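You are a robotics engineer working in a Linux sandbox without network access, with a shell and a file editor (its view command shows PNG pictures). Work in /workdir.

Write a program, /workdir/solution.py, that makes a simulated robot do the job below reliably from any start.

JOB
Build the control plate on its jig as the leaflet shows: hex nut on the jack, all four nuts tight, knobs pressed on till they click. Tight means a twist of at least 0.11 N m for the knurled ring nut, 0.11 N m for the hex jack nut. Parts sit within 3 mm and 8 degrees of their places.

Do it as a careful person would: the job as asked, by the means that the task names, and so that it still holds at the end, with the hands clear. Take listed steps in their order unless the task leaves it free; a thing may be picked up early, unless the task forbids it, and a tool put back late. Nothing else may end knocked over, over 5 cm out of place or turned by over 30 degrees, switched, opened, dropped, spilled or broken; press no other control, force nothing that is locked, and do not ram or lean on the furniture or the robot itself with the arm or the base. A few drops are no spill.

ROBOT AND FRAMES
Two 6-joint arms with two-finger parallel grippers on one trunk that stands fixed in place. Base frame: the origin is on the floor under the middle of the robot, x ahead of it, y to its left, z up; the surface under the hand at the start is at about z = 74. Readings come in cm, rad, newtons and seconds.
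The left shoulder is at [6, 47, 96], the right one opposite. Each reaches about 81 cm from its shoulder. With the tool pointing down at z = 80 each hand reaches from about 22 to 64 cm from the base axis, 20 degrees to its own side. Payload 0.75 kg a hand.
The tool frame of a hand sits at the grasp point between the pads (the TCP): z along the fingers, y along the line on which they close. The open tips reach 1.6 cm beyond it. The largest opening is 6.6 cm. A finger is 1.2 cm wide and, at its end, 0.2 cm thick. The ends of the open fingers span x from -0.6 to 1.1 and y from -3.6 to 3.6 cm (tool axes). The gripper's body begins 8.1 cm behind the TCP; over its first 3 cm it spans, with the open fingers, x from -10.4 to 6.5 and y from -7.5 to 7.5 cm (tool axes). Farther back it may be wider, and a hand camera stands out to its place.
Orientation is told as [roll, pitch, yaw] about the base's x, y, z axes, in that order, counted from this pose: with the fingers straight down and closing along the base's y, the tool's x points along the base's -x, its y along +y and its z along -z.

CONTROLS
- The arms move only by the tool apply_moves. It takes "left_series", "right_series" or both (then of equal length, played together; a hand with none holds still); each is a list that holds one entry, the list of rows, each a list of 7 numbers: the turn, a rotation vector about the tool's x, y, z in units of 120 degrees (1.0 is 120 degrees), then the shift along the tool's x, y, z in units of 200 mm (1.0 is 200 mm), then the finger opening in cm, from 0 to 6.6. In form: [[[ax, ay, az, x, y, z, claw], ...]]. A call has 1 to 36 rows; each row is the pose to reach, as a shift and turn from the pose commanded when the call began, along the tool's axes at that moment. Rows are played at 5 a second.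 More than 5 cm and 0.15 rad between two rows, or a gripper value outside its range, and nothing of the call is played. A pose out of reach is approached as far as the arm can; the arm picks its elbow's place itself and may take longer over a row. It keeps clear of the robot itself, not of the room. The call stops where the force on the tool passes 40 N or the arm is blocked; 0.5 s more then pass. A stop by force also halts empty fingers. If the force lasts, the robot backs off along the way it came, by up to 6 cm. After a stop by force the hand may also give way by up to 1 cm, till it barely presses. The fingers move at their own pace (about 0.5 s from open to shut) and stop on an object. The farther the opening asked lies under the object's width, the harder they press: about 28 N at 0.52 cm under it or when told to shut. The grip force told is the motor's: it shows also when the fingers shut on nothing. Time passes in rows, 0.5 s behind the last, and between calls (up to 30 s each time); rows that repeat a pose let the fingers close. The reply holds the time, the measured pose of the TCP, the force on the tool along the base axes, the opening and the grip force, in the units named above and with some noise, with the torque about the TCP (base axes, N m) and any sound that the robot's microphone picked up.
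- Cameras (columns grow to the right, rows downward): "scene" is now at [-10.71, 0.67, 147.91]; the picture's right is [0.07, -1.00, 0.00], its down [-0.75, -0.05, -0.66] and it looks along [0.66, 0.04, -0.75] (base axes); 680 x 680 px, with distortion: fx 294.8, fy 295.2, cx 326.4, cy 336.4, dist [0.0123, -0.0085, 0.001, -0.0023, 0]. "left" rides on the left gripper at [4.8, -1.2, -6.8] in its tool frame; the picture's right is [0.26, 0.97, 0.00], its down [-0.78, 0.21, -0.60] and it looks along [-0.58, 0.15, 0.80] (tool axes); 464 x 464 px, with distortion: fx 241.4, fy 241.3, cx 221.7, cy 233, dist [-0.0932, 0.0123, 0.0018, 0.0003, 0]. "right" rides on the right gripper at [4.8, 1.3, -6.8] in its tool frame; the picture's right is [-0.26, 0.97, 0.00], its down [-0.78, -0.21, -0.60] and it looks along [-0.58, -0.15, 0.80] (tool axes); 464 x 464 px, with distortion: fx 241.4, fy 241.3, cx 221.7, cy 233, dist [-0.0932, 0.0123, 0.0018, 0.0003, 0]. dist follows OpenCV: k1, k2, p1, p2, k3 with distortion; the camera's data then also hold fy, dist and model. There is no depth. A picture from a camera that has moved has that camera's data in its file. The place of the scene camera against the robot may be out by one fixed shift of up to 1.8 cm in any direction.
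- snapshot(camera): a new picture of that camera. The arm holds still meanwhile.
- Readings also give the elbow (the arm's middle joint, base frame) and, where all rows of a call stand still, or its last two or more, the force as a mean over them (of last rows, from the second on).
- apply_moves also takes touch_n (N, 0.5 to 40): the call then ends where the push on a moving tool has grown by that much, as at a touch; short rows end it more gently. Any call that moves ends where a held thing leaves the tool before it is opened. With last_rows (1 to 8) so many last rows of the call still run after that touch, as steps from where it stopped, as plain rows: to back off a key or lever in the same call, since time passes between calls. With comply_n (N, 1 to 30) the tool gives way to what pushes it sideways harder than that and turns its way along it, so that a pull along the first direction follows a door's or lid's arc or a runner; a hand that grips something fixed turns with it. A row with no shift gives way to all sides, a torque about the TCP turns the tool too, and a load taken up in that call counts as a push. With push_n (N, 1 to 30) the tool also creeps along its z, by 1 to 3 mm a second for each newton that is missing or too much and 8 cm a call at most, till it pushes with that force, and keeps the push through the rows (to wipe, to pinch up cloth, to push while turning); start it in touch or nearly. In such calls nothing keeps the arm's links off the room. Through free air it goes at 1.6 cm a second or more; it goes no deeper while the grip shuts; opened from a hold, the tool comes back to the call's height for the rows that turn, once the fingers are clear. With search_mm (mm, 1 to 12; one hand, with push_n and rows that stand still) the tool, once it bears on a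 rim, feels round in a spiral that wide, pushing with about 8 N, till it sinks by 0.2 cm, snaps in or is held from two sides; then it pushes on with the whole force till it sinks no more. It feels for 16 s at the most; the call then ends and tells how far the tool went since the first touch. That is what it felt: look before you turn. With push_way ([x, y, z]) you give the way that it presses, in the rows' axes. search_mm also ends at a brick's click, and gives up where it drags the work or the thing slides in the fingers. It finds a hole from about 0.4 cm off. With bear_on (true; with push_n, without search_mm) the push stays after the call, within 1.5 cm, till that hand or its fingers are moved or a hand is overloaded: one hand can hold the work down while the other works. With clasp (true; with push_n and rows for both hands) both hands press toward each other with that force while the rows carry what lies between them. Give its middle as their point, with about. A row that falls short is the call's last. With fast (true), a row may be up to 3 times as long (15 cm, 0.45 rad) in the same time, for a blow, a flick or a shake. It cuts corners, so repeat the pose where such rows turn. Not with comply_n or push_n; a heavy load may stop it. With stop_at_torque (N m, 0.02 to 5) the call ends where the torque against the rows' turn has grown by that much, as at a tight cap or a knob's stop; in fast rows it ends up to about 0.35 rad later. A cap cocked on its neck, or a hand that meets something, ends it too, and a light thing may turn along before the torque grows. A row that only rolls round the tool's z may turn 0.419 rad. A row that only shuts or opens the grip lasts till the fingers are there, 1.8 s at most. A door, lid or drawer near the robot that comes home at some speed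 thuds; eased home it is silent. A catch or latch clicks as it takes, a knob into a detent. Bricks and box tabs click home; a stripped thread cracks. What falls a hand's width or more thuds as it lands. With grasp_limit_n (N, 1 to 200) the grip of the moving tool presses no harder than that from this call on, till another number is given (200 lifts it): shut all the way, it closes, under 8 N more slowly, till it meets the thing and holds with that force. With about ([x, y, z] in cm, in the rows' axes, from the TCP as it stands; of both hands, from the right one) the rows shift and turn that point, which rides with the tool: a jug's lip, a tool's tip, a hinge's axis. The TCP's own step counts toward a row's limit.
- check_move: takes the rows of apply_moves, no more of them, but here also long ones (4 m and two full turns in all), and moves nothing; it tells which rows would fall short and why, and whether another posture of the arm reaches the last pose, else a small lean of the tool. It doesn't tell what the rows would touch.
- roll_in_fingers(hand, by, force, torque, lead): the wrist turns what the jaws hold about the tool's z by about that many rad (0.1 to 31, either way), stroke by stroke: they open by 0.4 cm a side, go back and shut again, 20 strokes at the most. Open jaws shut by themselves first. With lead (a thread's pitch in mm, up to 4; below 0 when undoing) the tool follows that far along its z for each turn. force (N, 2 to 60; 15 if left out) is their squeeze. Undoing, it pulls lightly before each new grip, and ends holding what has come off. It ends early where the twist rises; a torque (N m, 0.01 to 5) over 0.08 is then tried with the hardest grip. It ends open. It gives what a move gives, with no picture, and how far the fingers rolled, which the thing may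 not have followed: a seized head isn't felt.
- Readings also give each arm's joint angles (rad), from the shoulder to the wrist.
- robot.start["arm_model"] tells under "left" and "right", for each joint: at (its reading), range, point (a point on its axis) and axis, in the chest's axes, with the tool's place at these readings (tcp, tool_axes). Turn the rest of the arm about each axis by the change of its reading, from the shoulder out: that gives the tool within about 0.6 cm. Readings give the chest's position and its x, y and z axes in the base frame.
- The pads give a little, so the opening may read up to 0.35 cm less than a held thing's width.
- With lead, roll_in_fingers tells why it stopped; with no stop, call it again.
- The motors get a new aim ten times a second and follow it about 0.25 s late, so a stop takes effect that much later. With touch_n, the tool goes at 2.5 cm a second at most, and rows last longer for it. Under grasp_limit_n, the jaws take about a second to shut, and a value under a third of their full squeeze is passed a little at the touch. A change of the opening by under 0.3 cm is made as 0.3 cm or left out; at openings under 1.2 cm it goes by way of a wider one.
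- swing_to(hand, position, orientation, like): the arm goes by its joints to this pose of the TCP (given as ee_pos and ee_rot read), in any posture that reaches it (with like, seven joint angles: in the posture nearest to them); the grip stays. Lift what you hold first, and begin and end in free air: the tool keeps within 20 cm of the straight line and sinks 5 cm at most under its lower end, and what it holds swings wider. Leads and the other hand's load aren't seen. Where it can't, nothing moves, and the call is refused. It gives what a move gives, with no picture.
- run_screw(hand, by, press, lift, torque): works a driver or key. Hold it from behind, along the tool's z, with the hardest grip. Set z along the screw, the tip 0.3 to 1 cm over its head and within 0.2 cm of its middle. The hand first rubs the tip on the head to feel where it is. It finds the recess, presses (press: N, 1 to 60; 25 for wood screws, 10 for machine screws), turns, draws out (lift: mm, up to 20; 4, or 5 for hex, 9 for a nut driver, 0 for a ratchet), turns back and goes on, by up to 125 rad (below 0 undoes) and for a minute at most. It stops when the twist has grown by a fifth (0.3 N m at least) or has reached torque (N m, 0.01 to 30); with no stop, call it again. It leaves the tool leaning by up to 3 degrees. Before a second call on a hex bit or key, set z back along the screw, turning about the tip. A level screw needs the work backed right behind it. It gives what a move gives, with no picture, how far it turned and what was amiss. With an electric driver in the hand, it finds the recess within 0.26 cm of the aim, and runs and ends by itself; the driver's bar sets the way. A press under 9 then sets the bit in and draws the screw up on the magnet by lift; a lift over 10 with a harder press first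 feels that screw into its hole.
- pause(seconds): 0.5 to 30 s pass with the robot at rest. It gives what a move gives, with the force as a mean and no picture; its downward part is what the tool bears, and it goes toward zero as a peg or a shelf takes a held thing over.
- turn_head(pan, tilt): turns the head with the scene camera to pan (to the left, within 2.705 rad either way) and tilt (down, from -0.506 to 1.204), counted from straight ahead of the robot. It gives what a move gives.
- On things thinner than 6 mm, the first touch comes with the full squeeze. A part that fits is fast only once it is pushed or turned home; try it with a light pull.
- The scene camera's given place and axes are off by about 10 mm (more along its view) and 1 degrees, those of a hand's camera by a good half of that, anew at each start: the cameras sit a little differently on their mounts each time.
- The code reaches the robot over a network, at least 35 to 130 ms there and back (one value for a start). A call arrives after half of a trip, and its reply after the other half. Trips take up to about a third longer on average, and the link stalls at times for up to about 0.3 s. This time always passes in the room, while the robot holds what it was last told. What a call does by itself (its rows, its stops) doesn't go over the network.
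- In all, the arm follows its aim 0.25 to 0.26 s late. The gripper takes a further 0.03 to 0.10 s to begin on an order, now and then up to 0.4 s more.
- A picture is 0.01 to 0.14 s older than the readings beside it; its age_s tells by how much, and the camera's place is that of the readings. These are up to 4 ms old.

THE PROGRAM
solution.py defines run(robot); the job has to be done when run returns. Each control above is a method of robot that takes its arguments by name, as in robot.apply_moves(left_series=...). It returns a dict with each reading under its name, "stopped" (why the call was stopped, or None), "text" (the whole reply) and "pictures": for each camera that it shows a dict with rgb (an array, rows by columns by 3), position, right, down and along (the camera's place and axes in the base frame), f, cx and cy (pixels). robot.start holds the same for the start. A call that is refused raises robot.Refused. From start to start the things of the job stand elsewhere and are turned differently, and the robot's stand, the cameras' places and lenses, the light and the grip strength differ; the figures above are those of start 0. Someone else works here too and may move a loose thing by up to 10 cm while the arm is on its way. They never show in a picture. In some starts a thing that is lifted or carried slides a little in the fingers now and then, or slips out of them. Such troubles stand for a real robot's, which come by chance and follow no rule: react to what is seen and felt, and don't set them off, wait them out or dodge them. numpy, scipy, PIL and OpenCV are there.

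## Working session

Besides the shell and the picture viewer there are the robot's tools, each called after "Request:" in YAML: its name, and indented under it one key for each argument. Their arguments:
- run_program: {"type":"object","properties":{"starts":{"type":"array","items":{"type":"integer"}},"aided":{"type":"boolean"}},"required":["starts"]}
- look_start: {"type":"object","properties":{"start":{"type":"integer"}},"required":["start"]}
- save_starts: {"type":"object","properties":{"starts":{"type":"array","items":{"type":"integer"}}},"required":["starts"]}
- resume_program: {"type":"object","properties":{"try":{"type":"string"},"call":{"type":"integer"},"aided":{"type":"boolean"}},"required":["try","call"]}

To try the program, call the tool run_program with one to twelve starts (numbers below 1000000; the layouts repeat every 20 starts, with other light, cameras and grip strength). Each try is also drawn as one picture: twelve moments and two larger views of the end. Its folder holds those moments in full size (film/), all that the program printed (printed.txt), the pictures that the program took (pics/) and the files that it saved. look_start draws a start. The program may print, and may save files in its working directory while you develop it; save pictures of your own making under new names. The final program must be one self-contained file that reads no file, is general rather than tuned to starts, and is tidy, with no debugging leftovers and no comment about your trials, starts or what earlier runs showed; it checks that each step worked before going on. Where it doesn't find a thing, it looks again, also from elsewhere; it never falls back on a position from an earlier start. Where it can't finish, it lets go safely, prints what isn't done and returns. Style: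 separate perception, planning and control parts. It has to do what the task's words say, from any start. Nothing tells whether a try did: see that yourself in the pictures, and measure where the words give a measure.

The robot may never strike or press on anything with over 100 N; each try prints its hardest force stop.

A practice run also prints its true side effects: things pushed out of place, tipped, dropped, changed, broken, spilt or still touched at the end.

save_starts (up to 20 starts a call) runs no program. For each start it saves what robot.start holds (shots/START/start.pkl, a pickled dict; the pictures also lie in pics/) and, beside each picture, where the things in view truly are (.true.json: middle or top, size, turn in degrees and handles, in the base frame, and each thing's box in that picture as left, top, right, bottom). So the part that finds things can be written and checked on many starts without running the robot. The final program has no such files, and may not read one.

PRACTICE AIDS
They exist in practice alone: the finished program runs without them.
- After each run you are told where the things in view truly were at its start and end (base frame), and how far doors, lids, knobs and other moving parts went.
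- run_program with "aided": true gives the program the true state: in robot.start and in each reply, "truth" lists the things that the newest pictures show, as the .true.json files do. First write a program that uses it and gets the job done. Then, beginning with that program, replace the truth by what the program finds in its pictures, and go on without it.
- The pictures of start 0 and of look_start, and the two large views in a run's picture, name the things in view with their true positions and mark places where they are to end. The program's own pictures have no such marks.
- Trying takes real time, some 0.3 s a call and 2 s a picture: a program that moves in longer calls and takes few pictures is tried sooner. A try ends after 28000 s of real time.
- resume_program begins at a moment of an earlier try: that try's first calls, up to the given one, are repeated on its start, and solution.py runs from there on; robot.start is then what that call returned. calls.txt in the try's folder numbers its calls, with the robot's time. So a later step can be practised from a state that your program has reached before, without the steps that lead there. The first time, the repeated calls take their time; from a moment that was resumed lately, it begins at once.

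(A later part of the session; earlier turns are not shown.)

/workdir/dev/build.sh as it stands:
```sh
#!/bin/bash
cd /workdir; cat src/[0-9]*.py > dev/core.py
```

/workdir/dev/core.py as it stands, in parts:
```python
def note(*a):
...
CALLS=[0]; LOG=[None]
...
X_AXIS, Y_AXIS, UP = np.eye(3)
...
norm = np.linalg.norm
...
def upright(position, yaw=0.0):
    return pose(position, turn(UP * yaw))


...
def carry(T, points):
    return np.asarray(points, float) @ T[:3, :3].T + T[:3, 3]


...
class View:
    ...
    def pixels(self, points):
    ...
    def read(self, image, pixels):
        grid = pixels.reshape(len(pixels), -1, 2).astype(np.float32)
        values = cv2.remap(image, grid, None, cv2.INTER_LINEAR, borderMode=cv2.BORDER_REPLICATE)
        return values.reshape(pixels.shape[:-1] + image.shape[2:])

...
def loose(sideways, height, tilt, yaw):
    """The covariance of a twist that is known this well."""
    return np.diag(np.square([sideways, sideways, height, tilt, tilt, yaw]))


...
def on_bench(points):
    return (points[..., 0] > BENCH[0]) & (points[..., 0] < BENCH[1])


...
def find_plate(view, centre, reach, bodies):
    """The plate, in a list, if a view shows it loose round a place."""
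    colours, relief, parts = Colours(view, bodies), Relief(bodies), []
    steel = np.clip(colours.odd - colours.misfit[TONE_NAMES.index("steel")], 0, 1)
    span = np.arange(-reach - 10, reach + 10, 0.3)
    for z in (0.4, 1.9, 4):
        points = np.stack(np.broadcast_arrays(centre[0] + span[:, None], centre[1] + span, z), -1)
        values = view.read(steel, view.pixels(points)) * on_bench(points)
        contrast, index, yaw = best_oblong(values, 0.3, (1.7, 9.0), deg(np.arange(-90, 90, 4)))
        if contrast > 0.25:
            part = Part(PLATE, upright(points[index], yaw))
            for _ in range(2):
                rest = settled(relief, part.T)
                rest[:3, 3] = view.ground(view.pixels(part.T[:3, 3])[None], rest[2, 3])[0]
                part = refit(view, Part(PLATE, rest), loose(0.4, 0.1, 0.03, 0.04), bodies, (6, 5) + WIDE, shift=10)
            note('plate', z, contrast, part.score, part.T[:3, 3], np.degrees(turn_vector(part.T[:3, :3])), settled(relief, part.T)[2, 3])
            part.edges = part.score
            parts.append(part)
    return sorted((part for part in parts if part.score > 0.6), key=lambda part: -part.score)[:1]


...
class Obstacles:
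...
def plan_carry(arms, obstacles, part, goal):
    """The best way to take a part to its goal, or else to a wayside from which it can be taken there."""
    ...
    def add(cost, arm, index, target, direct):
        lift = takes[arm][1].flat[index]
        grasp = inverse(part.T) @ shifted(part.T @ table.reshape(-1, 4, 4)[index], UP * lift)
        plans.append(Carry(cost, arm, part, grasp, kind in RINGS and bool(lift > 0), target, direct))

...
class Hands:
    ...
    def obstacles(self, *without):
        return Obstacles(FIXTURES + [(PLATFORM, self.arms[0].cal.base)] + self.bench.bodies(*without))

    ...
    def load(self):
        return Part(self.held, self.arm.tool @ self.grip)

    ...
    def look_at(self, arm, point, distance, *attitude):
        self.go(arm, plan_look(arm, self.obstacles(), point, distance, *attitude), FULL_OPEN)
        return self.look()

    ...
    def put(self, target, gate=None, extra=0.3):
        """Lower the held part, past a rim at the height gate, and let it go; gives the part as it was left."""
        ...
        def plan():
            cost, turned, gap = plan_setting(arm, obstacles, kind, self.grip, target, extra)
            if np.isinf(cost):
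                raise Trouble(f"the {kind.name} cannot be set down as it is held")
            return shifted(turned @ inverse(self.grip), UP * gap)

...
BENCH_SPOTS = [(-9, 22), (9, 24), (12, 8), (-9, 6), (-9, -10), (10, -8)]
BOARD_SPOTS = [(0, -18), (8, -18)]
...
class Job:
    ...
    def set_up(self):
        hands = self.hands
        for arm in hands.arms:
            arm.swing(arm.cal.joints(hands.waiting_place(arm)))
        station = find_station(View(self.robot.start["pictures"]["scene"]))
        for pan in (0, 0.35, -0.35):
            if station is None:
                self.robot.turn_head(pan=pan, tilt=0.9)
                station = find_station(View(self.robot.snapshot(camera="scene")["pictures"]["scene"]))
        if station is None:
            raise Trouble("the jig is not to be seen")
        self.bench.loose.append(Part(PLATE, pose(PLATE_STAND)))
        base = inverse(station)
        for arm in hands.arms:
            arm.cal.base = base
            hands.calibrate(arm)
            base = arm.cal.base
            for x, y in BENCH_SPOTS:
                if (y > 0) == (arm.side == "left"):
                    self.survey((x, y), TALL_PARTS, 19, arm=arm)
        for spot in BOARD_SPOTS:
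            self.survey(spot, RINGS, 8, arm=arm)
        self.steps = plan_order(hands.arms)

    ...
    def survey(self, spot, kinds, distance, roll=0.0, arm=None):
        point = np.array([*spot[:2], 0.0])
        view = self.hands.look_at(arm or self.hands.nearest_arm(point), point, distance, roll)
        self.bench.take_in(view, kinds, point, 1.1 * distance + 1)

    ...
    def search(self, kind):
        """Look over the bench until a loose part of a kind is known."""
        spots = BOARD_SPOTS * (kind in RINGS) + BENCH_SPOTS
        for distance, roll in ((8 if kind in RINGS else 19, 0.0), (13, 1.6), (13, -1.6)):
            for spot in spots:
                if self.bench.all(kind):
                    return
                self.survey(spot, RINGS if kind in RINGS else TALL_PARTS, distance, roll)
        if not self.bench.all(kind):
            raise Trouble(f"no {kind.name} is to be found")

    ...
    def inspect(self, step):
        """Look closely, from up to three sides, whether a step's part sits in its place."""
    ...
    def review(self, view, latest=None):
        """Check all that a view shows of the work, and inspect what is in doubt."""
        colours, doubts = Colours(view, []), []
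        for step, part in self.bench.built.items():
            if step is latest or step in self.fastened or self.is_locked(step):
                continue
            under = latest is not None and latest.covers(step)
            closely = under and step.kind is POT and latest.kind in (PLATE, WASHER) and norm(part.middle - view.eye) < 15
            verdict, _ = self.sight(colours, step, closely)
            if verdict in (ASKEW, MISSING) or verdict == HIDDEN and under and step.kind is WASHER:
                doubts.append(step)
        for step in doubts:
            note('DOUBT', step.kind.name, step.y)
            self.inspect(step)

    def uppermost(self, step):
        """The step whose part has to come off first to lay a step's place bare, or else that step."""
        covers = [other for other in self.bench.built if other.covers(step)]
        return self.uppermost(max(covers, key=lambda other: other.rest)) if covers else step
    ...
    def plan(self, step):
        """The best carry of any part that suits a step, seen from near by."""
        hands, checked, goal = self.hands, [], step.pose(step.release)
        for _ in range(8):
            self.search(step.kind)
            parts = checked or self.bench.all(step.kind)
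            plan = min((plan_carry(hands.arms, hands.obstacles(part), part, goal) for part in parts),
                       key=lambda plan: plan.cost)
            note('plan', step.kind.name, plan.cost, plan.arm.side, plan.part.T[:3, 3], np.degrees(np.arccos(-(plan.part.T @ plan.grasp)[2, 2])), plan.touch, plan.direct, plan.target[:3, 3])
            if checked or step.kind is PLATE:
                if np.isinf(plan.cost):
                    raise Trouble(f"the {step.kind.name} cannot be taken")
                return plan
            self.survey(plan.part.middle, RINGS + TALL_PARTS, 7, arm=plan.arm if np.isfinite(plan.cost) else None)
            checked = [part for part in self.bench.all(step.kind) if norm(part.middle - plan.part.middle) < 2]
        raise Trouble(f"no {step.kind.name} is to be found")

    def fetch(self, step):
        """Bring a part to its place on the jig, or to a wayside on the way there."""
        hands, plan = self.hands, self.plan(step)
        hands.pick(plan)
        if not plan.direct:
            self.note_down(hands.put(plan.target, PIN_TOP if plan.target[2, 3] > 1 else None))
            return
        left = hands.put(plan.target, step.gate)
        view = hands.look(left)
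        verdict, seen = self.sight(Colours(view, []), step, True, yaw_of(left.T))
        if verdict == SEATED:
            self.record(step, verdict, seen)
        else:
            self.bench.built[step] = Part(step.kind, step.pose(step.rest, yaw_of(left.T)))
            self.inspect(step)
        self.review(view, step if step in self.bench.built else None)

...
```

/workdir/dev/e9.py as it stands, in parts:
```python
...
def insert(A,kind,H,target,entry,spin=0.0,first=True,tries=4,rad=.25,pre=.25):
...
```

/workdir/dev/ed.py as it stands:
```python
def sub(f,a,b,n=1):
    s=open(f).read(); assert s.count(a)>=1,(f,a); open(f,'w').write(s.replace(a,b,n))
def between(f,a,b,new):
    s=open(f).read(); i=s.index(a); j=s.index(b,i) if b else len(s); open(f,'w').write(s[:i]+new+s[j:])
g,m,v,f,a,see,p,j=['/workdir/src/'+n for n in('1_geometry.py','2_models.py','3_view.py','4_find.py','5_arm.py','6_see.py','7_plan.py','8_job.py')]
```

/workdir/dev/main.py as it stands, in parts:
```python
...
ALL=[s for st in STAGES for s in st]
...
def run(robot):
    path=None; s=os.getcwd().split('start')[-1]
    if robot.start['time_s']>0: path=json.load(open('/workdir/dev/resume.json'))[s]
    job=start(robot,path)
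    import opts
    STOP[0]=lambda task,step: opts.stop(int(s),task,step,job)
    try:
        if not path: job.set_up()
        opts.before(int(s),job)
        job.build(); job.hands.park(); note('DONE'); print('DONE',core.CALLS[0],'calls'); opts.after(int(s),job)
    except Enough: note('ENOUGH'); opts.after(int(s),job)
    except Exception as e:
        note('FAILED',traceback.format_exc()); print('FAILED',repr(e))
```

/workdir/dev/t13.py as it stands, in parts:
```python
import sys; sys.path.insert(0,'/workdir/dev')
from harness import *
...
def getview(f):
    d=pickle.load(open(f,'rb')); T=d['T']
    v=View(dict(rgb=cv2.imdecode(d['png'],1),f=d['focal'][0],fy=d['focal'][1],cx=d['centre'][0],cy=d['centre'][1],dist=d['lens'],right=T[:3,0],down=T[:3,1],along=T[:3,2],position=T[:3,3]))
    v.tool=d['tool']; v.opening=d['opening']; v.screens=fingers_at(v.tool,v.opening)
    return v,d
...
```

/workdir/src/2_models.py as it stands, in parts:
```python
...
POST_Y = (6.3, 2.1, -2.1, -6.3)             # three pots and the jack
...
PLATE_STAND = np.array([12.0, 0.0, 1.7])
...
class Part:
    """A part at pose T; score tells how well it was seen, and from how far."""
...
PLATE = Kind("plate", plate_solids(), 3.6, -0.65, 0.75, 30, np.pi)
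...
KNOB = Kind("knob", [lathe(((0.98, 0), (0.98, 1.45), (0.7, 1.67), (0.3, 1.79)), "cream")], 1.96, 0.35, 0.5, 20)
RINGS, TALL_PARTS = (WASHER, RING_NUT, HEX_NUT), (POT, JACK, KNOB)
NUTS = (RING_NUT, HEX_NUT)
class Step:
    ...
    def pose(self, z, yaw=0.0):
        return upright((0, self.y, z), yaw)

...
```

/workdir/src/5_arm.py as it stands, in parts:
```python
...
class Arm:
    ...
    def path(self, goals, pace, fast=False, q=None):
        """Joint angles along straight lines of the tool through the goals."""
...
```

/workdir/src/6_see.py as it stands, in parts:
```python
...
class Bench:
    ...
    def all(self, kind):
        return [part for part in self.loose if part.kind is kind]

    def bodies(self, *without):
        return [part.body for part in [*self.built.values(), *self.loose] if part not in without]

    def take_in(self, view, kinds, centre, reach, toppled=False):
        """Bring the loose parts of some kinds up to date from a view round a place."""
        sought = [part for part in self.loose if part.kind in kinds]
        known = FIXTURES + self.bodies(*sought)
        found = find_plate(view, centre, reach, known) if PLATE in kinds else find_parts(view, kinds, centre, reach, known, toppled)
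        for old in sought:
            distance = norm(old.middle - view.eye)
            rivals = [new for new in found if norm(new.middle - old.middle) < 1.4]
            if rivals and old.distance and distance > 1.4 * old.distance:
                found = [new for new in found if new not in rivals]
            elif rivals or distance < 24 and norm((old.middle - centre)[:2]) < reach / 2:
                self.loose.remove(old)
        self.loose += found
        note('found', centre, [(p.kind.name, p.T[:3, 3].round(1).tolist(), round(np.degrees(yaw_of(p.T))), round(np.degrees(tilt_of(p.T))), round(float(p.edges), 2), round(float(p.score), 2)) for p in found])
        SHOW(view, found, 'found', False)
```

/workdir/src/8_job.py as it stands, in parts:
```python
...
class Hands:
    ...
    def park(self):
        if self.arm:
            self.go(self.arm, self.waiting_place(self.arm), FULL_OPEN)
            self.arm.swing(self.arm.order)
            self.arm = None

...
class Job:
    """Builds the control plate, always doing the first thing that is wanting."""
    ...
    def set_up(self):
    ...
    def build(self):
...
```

```bash
cd /workdir; cat src/1_geometry.py src/3_view.py
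```

```text
import collections
import functools
import itertools

import cv2
import numpy as np
from scipy.spatial import ConvexHull
from scipy.spatial.transform import Rotation

X_AXIS, Y_AXIS, UP = np.eye(3)
deg = np.radians
norm = np.linalg.norm


class Trouble(Exception):
    """A step did not work."""


# ============================================================ geometry

def turn(vector):
    return cv2.Rodrigues(np.asarray(vector, float).reshape(3, 1))[0]


def turn_vector(R):
    return Rotation.from_matrix(R).as_rotvec()


def pose(position=(0, 0, 0), R=None):
    T = np.eye(4)
    T[:3, 3] = position
    if R is not None:
        T[:3, :3] = R
    return T


def upright(position, yaw=0.0):
    return pose(position, turn(UP * yaw))


def inverse(T):
    return pose(-T[:3, :3].T @ T[:3, 3], T[:3, :3].T)


def carry(T, points):
    return np.asarray(points, float) @ T[:3, :3].T + T[:3, 3]


def twist(step, pivot):
    """The motion that turns by step[3:] about pivot and shifts by step[:3]."""
    R = turn(step[3:])
    return pose(pivot - R @ pivot + step[:3], R)


def untwist(T, pivot):
    return np.r_[carry(T, pivot) - pivot, turn_vector(T[:3, :3])]


def shifted(T, shift):
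    return pose(shift) @ T


def unit(v):
    return v / (norm(v, axis=-1, keepdims=True) + 1e-12)


def wrap(angle, period=2 * np.pi):
    return (angle + period / 2) % period - period / 2


def yaw_of(T):
    return np.arctan2(T[1, 0] - T[0, 1], T[0, 0] + T[1, 1])


def tilt_of(T):
    return np.arccos(np.clip(T[2, 2], -1, 1))


def circle(radius, x=0.0, y=0.0, sides=24):
    a = np.arange(sides) * 2 * np.pi / sides
    if sides > 6:
        radius *= 1 + (np.pi / sides) ** 2 / 3
    return np.c_[x + radius * np.cos(a), y + radius * np.sin(a)]


def rectangle(x0, x1, y0, y1):
    return np.array([[x0, y0], [x1, y0], [x1, y1], [x0, y1]], float)


def level(outline, z):
    return np.c_[outline, np.full(len(outline), z)]


def fill(size, points):
    """A mask of the convex hull of (column, row) points."""
    hull = cv2.convexHull(np.rint(np.clip(points, -2000, 2000) * 16).astype(np.int32))
    return cv2.fillConvexPoly(np.zeros(size, np.uint8), hull, 1, shift=4) > 0


class Solid:
    """A convex body, with sample points along its edges and along rims drawn on its faces."""

    def __init__(self, corners, tone=None, step=0.25, rims=()):
        self.corners, self.tone, self.rims = np.asarray(corners, float), tone, rims
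        hull = ConvexHull(self.corners)
        faces = hull.equations
        self.planes = faces[np.unique(faces.round(6), axis=0, return_index=True)[1]]
        self.middle = self.corners.mean(0)
        self.radius = norm(self.corners - self.middle, axis=1).max()
        edges = []
        for i, (simplex, neighbours) in enumerate(zip(hull.simplices, hull.neighbors)):
            for k, j in enumerate(neighbours):
                if i < j and faces[i, :3] @ faces[j, :3] < 0.99999:
                    edges.append((*self.corners[np.delete(simplex, k)], faces[i, :3], faces[j, :3]))
        for rim, normal in rims:
            edges += [(a, b, normal, normal) for a, b in zip(rim, np.roll(rim, 1, 0))]
        points, spans, normals = [], [], []
        for a, b, n1, n2 in edges:
            count = max(1, int(norm(b - a) / step + 0.8))
            points += [a + (b - a) * (k + 0.5) / count for k in range(count)]
            spans += [(b - a) / count] * count
            normals += [(n1, n2)] * count
        self.points, self.spans, self.normals = map(np.array, (points, spans, normals))
        bend = (self.normals[:, 0] * self.normals[:, 1]).sum(1)
        self.sharp = (bend < 0.7) | (bend > 0.99999)

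    def shows(self, eye):
        """Which edge samples are outline or crease as seen from eye."""
        front = np.einsum("nkj,nj->nk", self.normals, eye - self.points) > 0
        return (front[:, 0] != front[:, 1]) | (front[:, 0] & self.sharp)

    def entry(self, eye, points, margin=0.0):
        """The share of the way from eye to each point at which it enters the solid, else inf."""
        way = points - eye
        t = np.clip(way @ (self.middle - eye) / (way * way).sum(1), 0, 1)
        near = norm(eye + t[:, None] * way - self.middle, axis=1) < self.radius + 2 * margin + 0.02
        share = np.full(len(points), np.inf)
        if near.any():
            rate = way[near] @ self.planes[:, :3].T
            t = -(self.planes[:, :3] @ eye + self.planes[:, 3] - margin) / np.where(rate == 0, 1e-12, rate)
            first, last = np.where(rate < 0, t, 0).max(1), np.where(rate >= 0, t, 1).min(1)
            share[near] = np.where(first < np.minimum(last, 1), first, np.inf)
        return share

    def distance(self, points):
        return (points @ self.planes[:, :3].T + self.planes[:, 3]).max(1)


def prism(outline, z0, z1, tone=None, holes=(), step=0.25, through=False):
    rims = [(level(h, z1), UP) for h in holes] + [(level(h, z0), -UP) for h in holes if through]
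    return Solid(np.vstack([level(outline, z0), level(outline, z1)]), tone, step, rims)


def lathe(profile, tone, step=0.15):
    return Solid(np.vstack([level(circle(r), z) for r, z in profile]), tone, step)


class Shape:
    """A rigid body made of convex solids."""

    def __init__(self, solids):
        self.solids = solids
        self.points = np.vstack([s.points for s in solids])
        self.spans = np.vstack([s.spans for s in solids])
        self.corners = np.vstack([s.corners for s in solids])
        self.middle = (self.corners.min(0) + self.corners.max(0)) / 2
        self.radius = norm(self.corners - self.middle, axis=1).max()

    def entries(self, eye, points, margin=0.0):
        return np.array([s.entry(eye, points, margin) for s in self.solids])

    def hides(self, eye, points, margin=0.0):
        way = unit(points - eye)
        near = norm(np.cross(way, self.middle - eye), axis=1) < self.radius + 2 * margin + 0.02
        hidden = np.zeros(len(points), bool)
        if near.any():
            hidden[near] = np.isfinite(self.entries(eye, points[near], margin)).any(0)
        return hidden

    def shows(self, eye):
        index = np.flatnonzero(np.concatenate([s.shows(eye) for s in self.solids]))
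        return index[~self.hides(eye, self.points[index], -0.004)]

    def distance(self, points):
        return np.min([s.distance(points) for s in self.solids], axis=0)


# ============================================================ perception: fitting shapes to a picture

class View:
    """One picture with its camera."""

    def __init__(self, picture):
        self.rgb = picture["rgb"]
        self.focal = np.array([picture["f"], picture.get("fy", picture["f"])])
        self.centre = np.array([picture["cx"], picture["cy"]])
        self.lens = np.array(picture.get("dist", np.zeros(5)), float)
        axes = np.c_[picture["right"], picture["down"], picture["along"]]
        self.told = pose(picture["position"], Rotation.from_matrix(axes).as_matrix())
        self.T = self.told.copy()
        self.size = np.array(self.rgb.shape[1::-1])
        self.placed = False             # whether the station has confirmed the camera's pose
        self.screens = []               # (shape, pose) of what may stand in front of anything
        self.soft = cv2.GaussianBlur(self.rgb.astype(np.float32), (0, 0), 0.7)
        self.image = self.soft @ np.float32([[0.33, 1, 0], [0.34, -1, 0.8], [0.33, 0, -0.8]])
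        light = self.image[..., 0]
        self.light = cv2.GaussianBlur(light, (0, 0), 2) + 0.25 * np.percentile(light, 70)
        self.slopes = [cv2.Sobel(self.image, -1, *d) / 8 / self.light[..., None] for d in ((1, 0), (0, 1))]

    @property
    def eye(self):
        return self.T[:3, 3]

    def pixels(self, points):
        local = (points - self.eye) @ self.T[:3, :3]
        p = local[..., :2] / np.maximum(local[..., 2:], 0.1)
        r2 = np.minimum((p * p).sum(-1, keepdims=True), 6)
        k1, k2, p1, p2, k3 = self.lens
        bent = p * (1 + r2 * (k1 + r2 * (k2 + r2 * k3)))
        bent += 2 * p[..., :1] * p[..., 1:] * [p1, p2] + (r2 + 2 * p * p) * [p2, p1]
        return bent * self.focal + self.centre

    def rays(self, pixels):
        seen = (np.asarray(pixels, float) - self.centre) / self.focal
        p = cv2.undistortPointsIter(seen.reshape(-1, 1, 2), np.eye(3), self.lens, None, None, (3, 30, 1e-7))[:, 0]
        return unit(np.c_[p, np.ones(len(p))] @ self.T[:3, :3].T)

    def ground(self, pixels, z):
        rays = self.rays(pixels)
        return self.eye + rays * (z - self.eye[2]) / np.minimum(rays[:, 2:], -1e-3)

    def read(self, image, pixels):
        grid = pixels.reshape(len(pixels), -1, 2).astype(np.float32)
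        values = cv2.remap(image, grid, None, cv2.INTER_LINEAR, borderMode=cv2.BORDER_REPLICATE)
        return values.reshape(pixels.shape[:-1] + image.shape[2:])

    def sees(self, points, others=(), margin=0.06):
        """Which points lie in the picture with nothing in front of them."""
        pixels = self.pixels(points)
        free = ((pixels > 4) & (pixels < self.size - 5)).all(1)
        for group, slack in ((self.screens, margin), (others, -0.004)):
            for shape, T in group:
                if free.any():
                    back = inverse(T)
                    free[free] = ~shape.hides(carry(back, self.eye), carry(back, points[free]), slack)
        return free

    def visible(self, shape, T, others=()):
        index = shape.shows(carry(inverse(T), self.eye))
        return index[self.sees(carry(T, shape.points[index]), others)]

    def trace(self, shape, T, index):
        """Place, pixel, normal in the picture and weight of the given edge samples."""
        points = carry(T, shape.points[index])
        pixels = self.pixels(points)
        run = (self.pixels(points + 0.1 * shape.spans[index] @ T[:3, :3].T) - pixels) * 10
        return points, pixels, unit(run[:, ::-1] * [-1, 1]), np.minimum(norm(run, axis=1) / 2.5, 1)

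    def crispness(self, pixels, normals):
        """How clearly an edge runs across the normals at these pixels, from -1 to 1."""
        gx, gy = (self.read(slope, pixels) for slope in self.slopes)
        nx, ny = normals[..., :1], normals[..., 1:]
        across, along = norm(gx * nx + gy * ny, axis=-1), norm(gy * nx - gx * ny, axis=-1)
        return (across - along) / (across + along + 0.05)

    def nearest_edges(self, pixels, normals, reach):
        """Offset along each normal to the most likely edge, and the trust in it from 0 to 1."""
        span = max(2, np.ceil(2 * reach)) + 1
        t = np.arange(-span, span + 0.01, 0.5)
        line = pixels[:, None] + t[:, None] * normals[:, None]
        side = (normals[:, ::-1] * [-1, 1])[:, None]
        profile = sum(self.read(self.image, line + k * side) for k in (-1, 0, 1)) / 3
        slope = norm(profile[:, 2:] - profile[:, :-2], axis=2)
        before, here, after = slope[:, :-2], slope[:, 1:-1], slope[:, 2:]
        peak = (here > before) & (here >= after)
        offset = t[2:-2] + peak * 0.25 * (before - after) / np.minimum(before - 2 * here + after, -1e-6)
        contrast = (here / self.read(self.light, pixels)[:, None]) ** 2
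        trust = peak * contrast / (contrast + 0.04 ** 2) * np.exp(-0.5 * (offset / reach) ** 2)
        best = np.arange(len(pixels)), trust.argmax(1)
        return offset[best], trust[best]

    def leverage(self, points, normals, pivot):
        """Pixels moved along the normals for each unit of a twist about pivot."""
        here = self.pixels(points)
        rate = np.stack([((self.pixels(points + 1e-3 * e) - here) * normals).sum(1) for e in np.eye(3)], 1) * 1e3
        return np.c_[rate, np.cross(points - pivot, rate)]


class Fit:
    """A fitted pose T, the share of its outline found, how much outline that is, and what it tells."""

    def __init__(self, T, score=0.0, amount=0.0, information=np.zeros((6, 6))):
        self.T, self.score, self.amount, self.information = T, score, amount, information


FINE = (2, 1.5, 1, 0.8, 0.8)
WIDE = (5, 4, 3, 3) + FINE


def loose(sideways, height, tilt, yaw):
    """The covariance of a twist that is known this well."""
    return np.diag(np.square([sideways, sideways, height, tilt, tilt, yaw]))


def fit_shape(view, shape, expected, spread, pivot, others=(), reaches=FINE, start=None, keep=None):
    """Fit the edges of a shape; spread is the covariance of a twist of its expected pose about pivot."""
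    T = expected if start is None else start
    prior = np.linalg.inv(spread)
    step = untwist(T @ inverse(expected), pivot)
    for k, reach in enumerate(reaches):
        if k % 3 == 0:
            index = view.visible(shape, T, others)
            index = index if keep is None else index[keep[index]]
            if len(index) < 6:
                return Fit(T)
        points, pixels, normals, weight = view.trace(shape, T, index)
        offset, trust = view.nearest_edges(pixels, normals, reach)
        J = view.leverage(points, normals, pivot + step[:3])
        weighted = J.T * trust * weight / (0.5 + reach / 2) ** 2
        information = weighted @ J
        step = step + np.linalg.solve(information + prior, weighted @ offset - prior @ step)
        T = twist(step, pivot) @ expected
    return Fit(T, trust @ weight / weight.sum(), weight.sum(), information)


def best_shift(view, pixels, normals, weight, radius, step=1.5):
    """The shift in the picture that lays a traced outline best on edges, and how well."""
    thinned = np.diff(np.floor(np.r_[0, np.cumsum(weight)] * min(1, 250 / weight.sum()))) > 0
    if thinned.sum() < 5:
        return np.zeros(2), 0.0
    grid = np.arange(-np.ceil(radius / step), np.ceil(radius / step) + 1) * step
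    shifts = np.stack(np.meshgrid(grid, grid), -1).reshape(-1, 2)
    scores = view.crispness(pixels[thinned, None] + shifts, normals[thinned, None]).mean(0)
    return shifts[scores.argmax()], scores.max()


def swing_onto(view, shape, T, radius, rolls=(0,), others=()):
    """Swing a shape about the eye until its outline lies on edges."""
    index = view.visible(shape, T, others)
    if len(index) < 6:
        return T
    middle = carry(T, shape.points[index].mean(0))
    sight = unit(middle - view.eye)
    rolled = [twist(np.r_[0, 0, 0, sight * roll], view.eye) @ T for roll in rolls]
    tries = [best_shift(view, *view.trace(shape, R, index)[1:], radius) for R in rolled]
    best = int(np.argmax([score for _, score in tries]))
    ray = view.rays(view.pixels(middle) + tries[best][0])[0]
    return twist(np.r_[0, 0, 0, np.cross(sight, ray)], view.eye) @ rolled[best]
```

```bash
cd /workdir; grep -h "snap\|click" runs/03[12]_*/log.txt | grep TEXT | awk '{$1="";print}' | sort | uniq -c | sort -rn | head; cat > /tmp/e.py <<'EOF'
import sys; sys.path.insert(0,'/workdir/dev')
from ed import *
sub(f,"""        values = view.read(steel, view.pixels(points)) * on_bench(points)
""","""        values = view.read(steel, view.pixels(points)) * on_bench(points + 2 * X_AXIS)
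""")
sub(f,"""    return sorted((part for part in parts if part.score > 0.6), key=lambda part: -part.score)[:1]""",
"""    parts = [part for part in parts if part.score > 0.66 and on_bench(part.middle)]
    return sorted(parts, key=lambda part: -part.score)[:1]""")
sub(see,"""            rivals = [new for new in found if norm(new.middle - old.middle) < 1.4]
""","""            rivals = [new for new in found if norm(new.middle - old.middle) < 1.4 or new.kind is PLATE]
""")
sub(j,"""        self.bench.loose.append(Part(PLATE, pose(PLATE_STAND)))
""","")
sub(j,"""            base = arm.cal.base
            for x, y""","""            base = arm.cal.base
            if not self.bench.all(PLATE):
                self.survey(PLATE_STAND, (PLATE,), 14, arm=arm)
            for x, y""")
sub(j,"""        point = np.array([*spot[:2], 0.0])
        view = self.hands.look_at(arm or""","""        point, distance = np.array([*spot[:2], 0.0]), max(distance, 13 * (PLATE in kinds))
        view = self.hands.look_at(arm or""")
sub(j,"""        spots = BOARD_SPOTS * (kind in RINGS) + BENCH_SPOTS
""","""        spots = BOARD_SPOTS * (kind in RINGS) + [PLATE_STAND] * (kind is PLATE) + BENCH_SPOTS
""")
sub(j,"""                self.survey(spot, RINGS if kind in RINGS else TALL_PARTS, distance, roll)
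""","""                self.survey(spot, next(kinds for kinds in (RINGS, TALL_PARTS, (PLATE,)) if kind in kinds), distance, roll)
""")
sub(j,"""            if checked or step.kind is PLATE:
""","""            if checked:
""")
sub(j,"""            self.survey(plan.part.middle, RINGS + TALL_PARTS, 7, arm=plan.arm if np.isfinite(plan.cost) else None)
""","""            kinds = (PLATE,) if step.kind is PLATE else RINGS + TALL_PARTS
            self.survey(plan.part.middle, kinds, 7, arm=plan.arm if np.isfinite(plan.cost) else None)
""")
sub(p,"kind in RINGS and bool(lift > 0)","kind not in TALL_PARTS and bool(lift > 0)")
sub(j,"""        left = hands.put(plan.target, step.gate)
""","""        clicks = plan.arm.clicks
        left = hands.put(plan.target, step.gate)
""")
sub(j,"""            self.inspect(step)
        self.review(view, step if step in self.bench.built else None)
""","""            self.inspect(step)
        if step.kind is KNOB and step in self.bench.built and plan.arm.clicks > clicks:
            self.fastened.add(step)
        self.review(view, step if step in self.bench.built else None)
""")
EOF
python /tmp/e.py; bash dev/build.sh; cat dev/t13.py; sed -n 1,80p dev/x.py
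```

```text
      1  TEXT right None ["right joints allow a turn about the tool's z of: [2.618, -3.316]", 'heard: snap', 'stops so far: 3, the hardest at 45 N']
      1  TEXT left None ["left joints allow a turn about the tool's z of: [3.491, -2.443]", 'heard: snap']
      1  TEXT left None ["left joints allow a turn about the tool's z of: [3.316, -2.793]", 'heard: snap']
      1  TEXT left None ["left joints allow a turn about the tool's z of: [3.316, -2.793]", 'heard: snap', 'stops so far: 3, the hardest at 45 N']
      1  TEXT left None ["left joints allow a turn about the tool's z of: [2.793, -3.142]", 'heard: snap', 'stops so far: 3, the hardest at 45 N']
      1  TEXT left None ["left joints allow a turn about the tool's z of: [2.094, -3.84]", 'heard: snap']
import sys; sys.path.insert(0,'/workdir/dev')
from harness import *
KINDS={k.name:k for k in RINGS+TALL_PARTS+(PLATE,)}
def getview(f):
    d=pickle.load(open(f,'rb')); T=d['T']
    v=View(dict(rgb=cv2.imdecode(d['png'],1),f=d['focal'][0],fy=d['focal'][1],cx=d['centre'][0],cy=d['centre'][1],dist=d['lens'],right=T[:3,0],down=T[:3,1],along=T[:3,2],position=T[:3,3]))
    v.tool=d['tool']; v.opening=d['opening']; v.screens=fingers_at(v.tool,v.opening)
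    return v,d
SEAT={'pot':POT_FLOOR,'jack':JACK_FLOOR,'plate':PLATE_SEAT,'washer':WASHER_SEAT}
def nominal(n,T):
    y=0 if n=='plate' else min(POST_Y,key=lambda y:abs(y-T[1,3]))
    return Part(KINDS[n],upright((0,y,SEAT.get(n,T[2,3])),yaw_of(T) if n=='hex nut' else 0))
if __name__=='__main__':
  for s in sys.argv[1:]:
    print('==',s)
    for f in sorted(glob.glob(f'/workdir/runs/031_start{s}/v*_put.pkl')):
        v,d=getview(f); parts=[nominal(*b) for b in d['bodies']]
        n,T=d['parts'][0]
        if abs(T[0,3])>1: continue
        parts.append(nominal(n,T)); t=time.process_time()
        C=Colours(v,[]); out=[]
        for p in parts:
            sh,ar=C.vouch(p,FIXTURES+[o.body for o in parts if o is not p])
            out.append(f'{p.kind.name[:2]}{int(sh*100):3d}/{ar:.1f}')
        print(f[-12:-8],' '.join(out))
  print(time.process_time()-t)
from harness import *
import main
def trace(run):
    out=[]
    with open(f'/workdir/runs/{run}/trace.pkl','rb') as f:
        while True:
            try: out.append(pickle.load(f))
            except EOFError: return out
def adopt(job,run,call,side):
    d=[t for t in trace(run) if t['n']<=call and t['side']==side][-1]
    arm=[a for a in job.hands.arms if a.side==side][0]
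    job.hands.arm=arm; core.CALLS[0]=call
    arm.q,arm.order,arm.play_used,arm.lag,arm.opening=d['q'],d['order'],d['used'],d['lag'],d['opening']
    arm.claw=d['opening']
    return arm
class Lab:
    def __init__(s,job,arm,nut):
        s.job,s.arm,s.nut,s.H=job,arm,nut,job.hands; s.last=None; s.total=0
        s.name={RING_NUT:'knurled ring nut',HEX_NUT:'hex jack nut'}[nut.kind]
    def yaw(s,guess=0.0):
        r=s.job.robot.snapshot(camera=s.arm.side)
        t=r['truth']; t=t['things'] if isinstance(t,dict) else t
        t=[x for x in t if x['name']==s.name and x['centre'][2]>77]
        if not t: return np.nan
        y=-deg(t[0]['yaw'])
        if s.last is not None: s.total+=wrap(y-s.last-guess,np.pi)+guess
        s.last=y; s.info=(t[0]['yaw'],t[0]['tilt'],t[0]['centre'],r.get(s.arm.side+'_moment'))
        return s.total
    def grip(s,height=None,dx=0.0,back=True,depth=0.2):
        arm,nut=s.arm,s.nut
        height=height or max(nut.T[2,3],NUT_SEAT+0.17)
        start,arc,sway=plan_stroke(arm,nut,height); s.sway=sway
        start=start@pose((dx,0,0))
        if norm(arm.tip-nut.middle)>0.9:
            s.H.go(arm,shifted(start,UP*2.5),nut.kind.grip_width+SPREAD_TO_TURN); s.H.look(); arm.move(shifted(start,UP*.6),pace=.8)
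        else:
            b=wrap(yaw_of(start@inverse(arm.tool))-2.5)+2.5
            arm.follow(arm.circling(nut.middle,b,0.36,sway),free=False,fast=True)
        miss=arm.glide(start,sideways=.1,over=.08,under=height-NUT_SEAT-.04)
        arm.grip(0); z=arm.tip[2]
        if depth:
            down=arm.bearing(depth); arm.play([arm.taken_up(down*[0,1,0,0,0,0])+down])
        note('GRIP',miss,arm.opening,z,arm.tip,arm.force,arm.moment)
    def turn(s,angle,pace=0.13,tag='TURN',**o):
        arm=s.arm; r=arm.q[5]
        st=arm.follow(arm.circling(s.nut.middle,-angle,pace,s.sway),free=False,fast=pace>.14,**o)
        m=arm.moment[2]; y=s.yaw(0 if abs(angle)<1.2 or st else angle)
        note(tag,angle,o,'gone',arm.q[5]-r,'nut',y,'Mz',m,s.info[3][2] if s.info[3] else None,'lag',(arm.q-arm.order)[5],'F',arm.force,arm.tip,arm.opening,s.info[:2],(st or '')[30:60])
        s.nut.T=upright(s.nut.T[:3,3],yaw_of(arm.tool@pose(R=FINGERS_DOWN)))
        return st
    def free(s):
        s.arm.relax(s.nut.kind.grip_width+SPREAD_TO_TURN); note('OPEN nut',s.yaw())
        if s.nut.kind is HEX_NUT:
            s.nut.T=upright(s.nut.T[:3,3],-s.last+s.hexoff)
def exp(s,job):
    if s==121: arm=adopt(job,'032_start121',526,'right'); step=[k for k in job.bench.built if k.kind is RING_NUT][0]; z=3.5
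    else: arm=adopt(job,'032_start122',512,'right'); step=[k for k in job.bench.built if k.kind is HEX_NUT][0]; z=3.47
    nut=job.bench.built[step]; nut.T[2,3]=z; nut.turned=31
    nut.T=upright(nut.T[:3,3],yaw_of(arm.tool@pose(R=FINGERS_DOWN)))
    job.hands.look(); job.hands.look_at_nut(nut)
    L=Lab(job,arm,nut); L.yaw(); L.hexoff=yaw_of(nut.T)+L.last; note('hexoff',wrap(L.hexoff,np.pi/3))
    if s==121: L.grip(); L.turn(5.2,.36); L.free()
    L.grip()
    base=L.total; r0=arm.q[5]
    for k in range(40):
        if L.turn(.12,tag='STEP'): break
        if arm.q[5]-r0-(L.total-base)>.45: break
    L.free()
    for name,o in (('plain',{}),('stop',dict(stop_at_torque=.13)),('plain',{}),('stop',dict(stop_at_torque=.1)),('plain',{})):
        L.grip(); L.turn(.7 if o else .4,tag=name,**o); L.free()
    L.grip(); L.turn(.3)
    for k in range(12): L.turn(-.08,tag='BACK')
    L.free()
    L.grip(); L.turn(2.0,.36,tag='faststop',stop_at_torque=.07); L.free()
    L.grip(); L.turn(.4,tag='plain'); L.free()
    L.grip(3.72); L.turn(.4,tag='shallow'); L.free()
    L.grip(depth=0); L.turn(.4,tag='nopress'); L.free()
    L.grip(depth=.6); L.turn(.4,tag='press'); L.free()
```

```bash
cd /workdir/dev; ls ../runs/032_start120/ck*.pkl | tail -5; cat > t24.py <<'EOF'
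from t13 import *
import main
job=load(sorted(glob.glob('/workdir/runs/032_start120/ck*.pkl'))[-1])
fs=[f for f in sorted(glob.glob('/workdir/runs/032_start120/v*_found.pkl')) if 186<int(f[-14:-10])<232]
v,d=getview(fs[0])
job.bench.loose=[p for p in job.bench.loose if p.kind is not PLATE]
P=find_plate(v,np.array([8,0,0]),14,FIXTURES+job.bench.bodies())
print(P[0].T.round(2))
H=job.hands
for T in [P[0].T,upright((-8,0,0),0),upright((-8,5,0),1.0),upright((7,0,0),0.1),upright((-8,10,0),1.57),upright((5,18,0),1.57),pose(PLATE_STAND)]:
    part=Part(PLATE,T)
    plan=plan_carry(H.arms,H.obstacles(),part,ALL[4].pose(3.4)) if False else plan_carry(H.arms,H.obstacles(),part,main.ALL[4].pose(3.4))
    tool=T@plan.grasp
    print(T[:3,3].round(1),plan.cost,plan.arm.side,plan.touch,carry(plan.grasp,TIP).round(2),np.degrees(np.arccos(-tool[2,2])).round(1),tool[2,1].round(2))
EOF
python t24.py
```

```text
../runs/032_start120/ck0272.pkl
../runs/032_start120/ck0312.pkl
../runs/032_start120/ck0352.pkl
../runs/032_start120/ck0392.pkl
../runs/032_start120/ck0432.pkl
[432] plate 0.400 0.838 0.770 [4.673 0.269 0.479] [-0.051 15.015  0.5  ] 0.436
[432] plate 1.900 0.755 0.543 [4.488 0.322 0.917] [ 1.943 21.334  1.565] 0.497
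[432] plate 4 0.589 0.204 [3.745 1.065 1.439] [ 1.683 42.111  2.057] 1.387
[[ 0.97 -0.01  0.26  4.67]
 [ 0.01  1.    0.    0.27]
 [-0.26  0.    0.97  0.48]
 [ 0.    0.    0.    1.  ]]
[4.7 0.3 0.5] inf left False [-0.   -6.3  -0.65] 15.0 0.26
[-8.  0.  0.] 0.43283388156081437 left True [ 0.   -0.08  0.03] 3.0 0.0
[-8.  5.  0.] 0.4320773789957249 left True [ 0.   -0.08  0.03] 3.0 0.0
[7. 0. 0.] 0.6147653354084166 left True [ 0.   -0.97  0.03] 3.0 0.0
[-8. 10.  0.] 0.43399973635033107 left True [ 0.   -0.08  0.03] 3.0 0.0
[ 5. 18.  0.] 0.4322031318144114 left True [ 0.   -0.08  0.03] 3.0 0.0
[12.   0.   1.7] 0.1151795064923108 left False [ 0.    0.89 -0.6 ] 6.0 0.0
```

```bash
cd /workdir; cat > dev/opts.py <<'EOF'
from harness import *
import main
def stop(s,task,step,job): return time.time()-main.T0>55*60
def before(s,job): pass
def after(s,job): pass
EOF
cat >> src/8_job.py <<'EOF'

    def withdraw(self):
        """Leave the work with the hands empty and clear."""
        hands = self.hands
        for way_out in (hands.set_aside, hands.let_go, hands.let_go):
            try:
                if hands.held:
                    way_out()
                return hands.park()
            except Trouble as trouble:
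                print(f"While withdrawing: {trouble}.")

    def shortcomings(self):
        """What is not done, in words."""
        for step in self.steps:
            name = step.kind.name + f" on post {POST_Y.index(step.y) + 1}" if step.y else step.kind.name
            if step not in self.bench.built:
                yield f"the {name} is not in place"
            elif self.askew[step]:
                yield f"the {name} sits askew"
            elif step.kind in NUTS + (KNOB,) and step not in self.fastened:
                yield f"the {name} is not fast"


def run(robot):
    job = Job(robot)
    try:
        job.set_up()
        job.build()
    except Trouble as trouble:
        print(f"Stopped: {trouble}.")
    finally:
        job.withdraw()
    print("\n".join(f"Not done: {text}." for text in job.shortcomings()) or "The control plate is built.")
EOF
python - <<'EOF'
import sys; sys.path.insert(0,'/workdir/dev')
from ed import *
sub('/workdir/dev/main.py',"job.build(); job.hands.park(); note('DONE'); print('DONE',core.CALLS[0],'calls');","job.build(); job.withdraw(); note('DONE'); print('DONE',core.CALLS[0],'calls',list(job.shortcomings()));")
EOF
bash dev/build.sh; cd dev; python -c "import main"; cp -r ../src ../old/src034
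```

```text
(no output)
```

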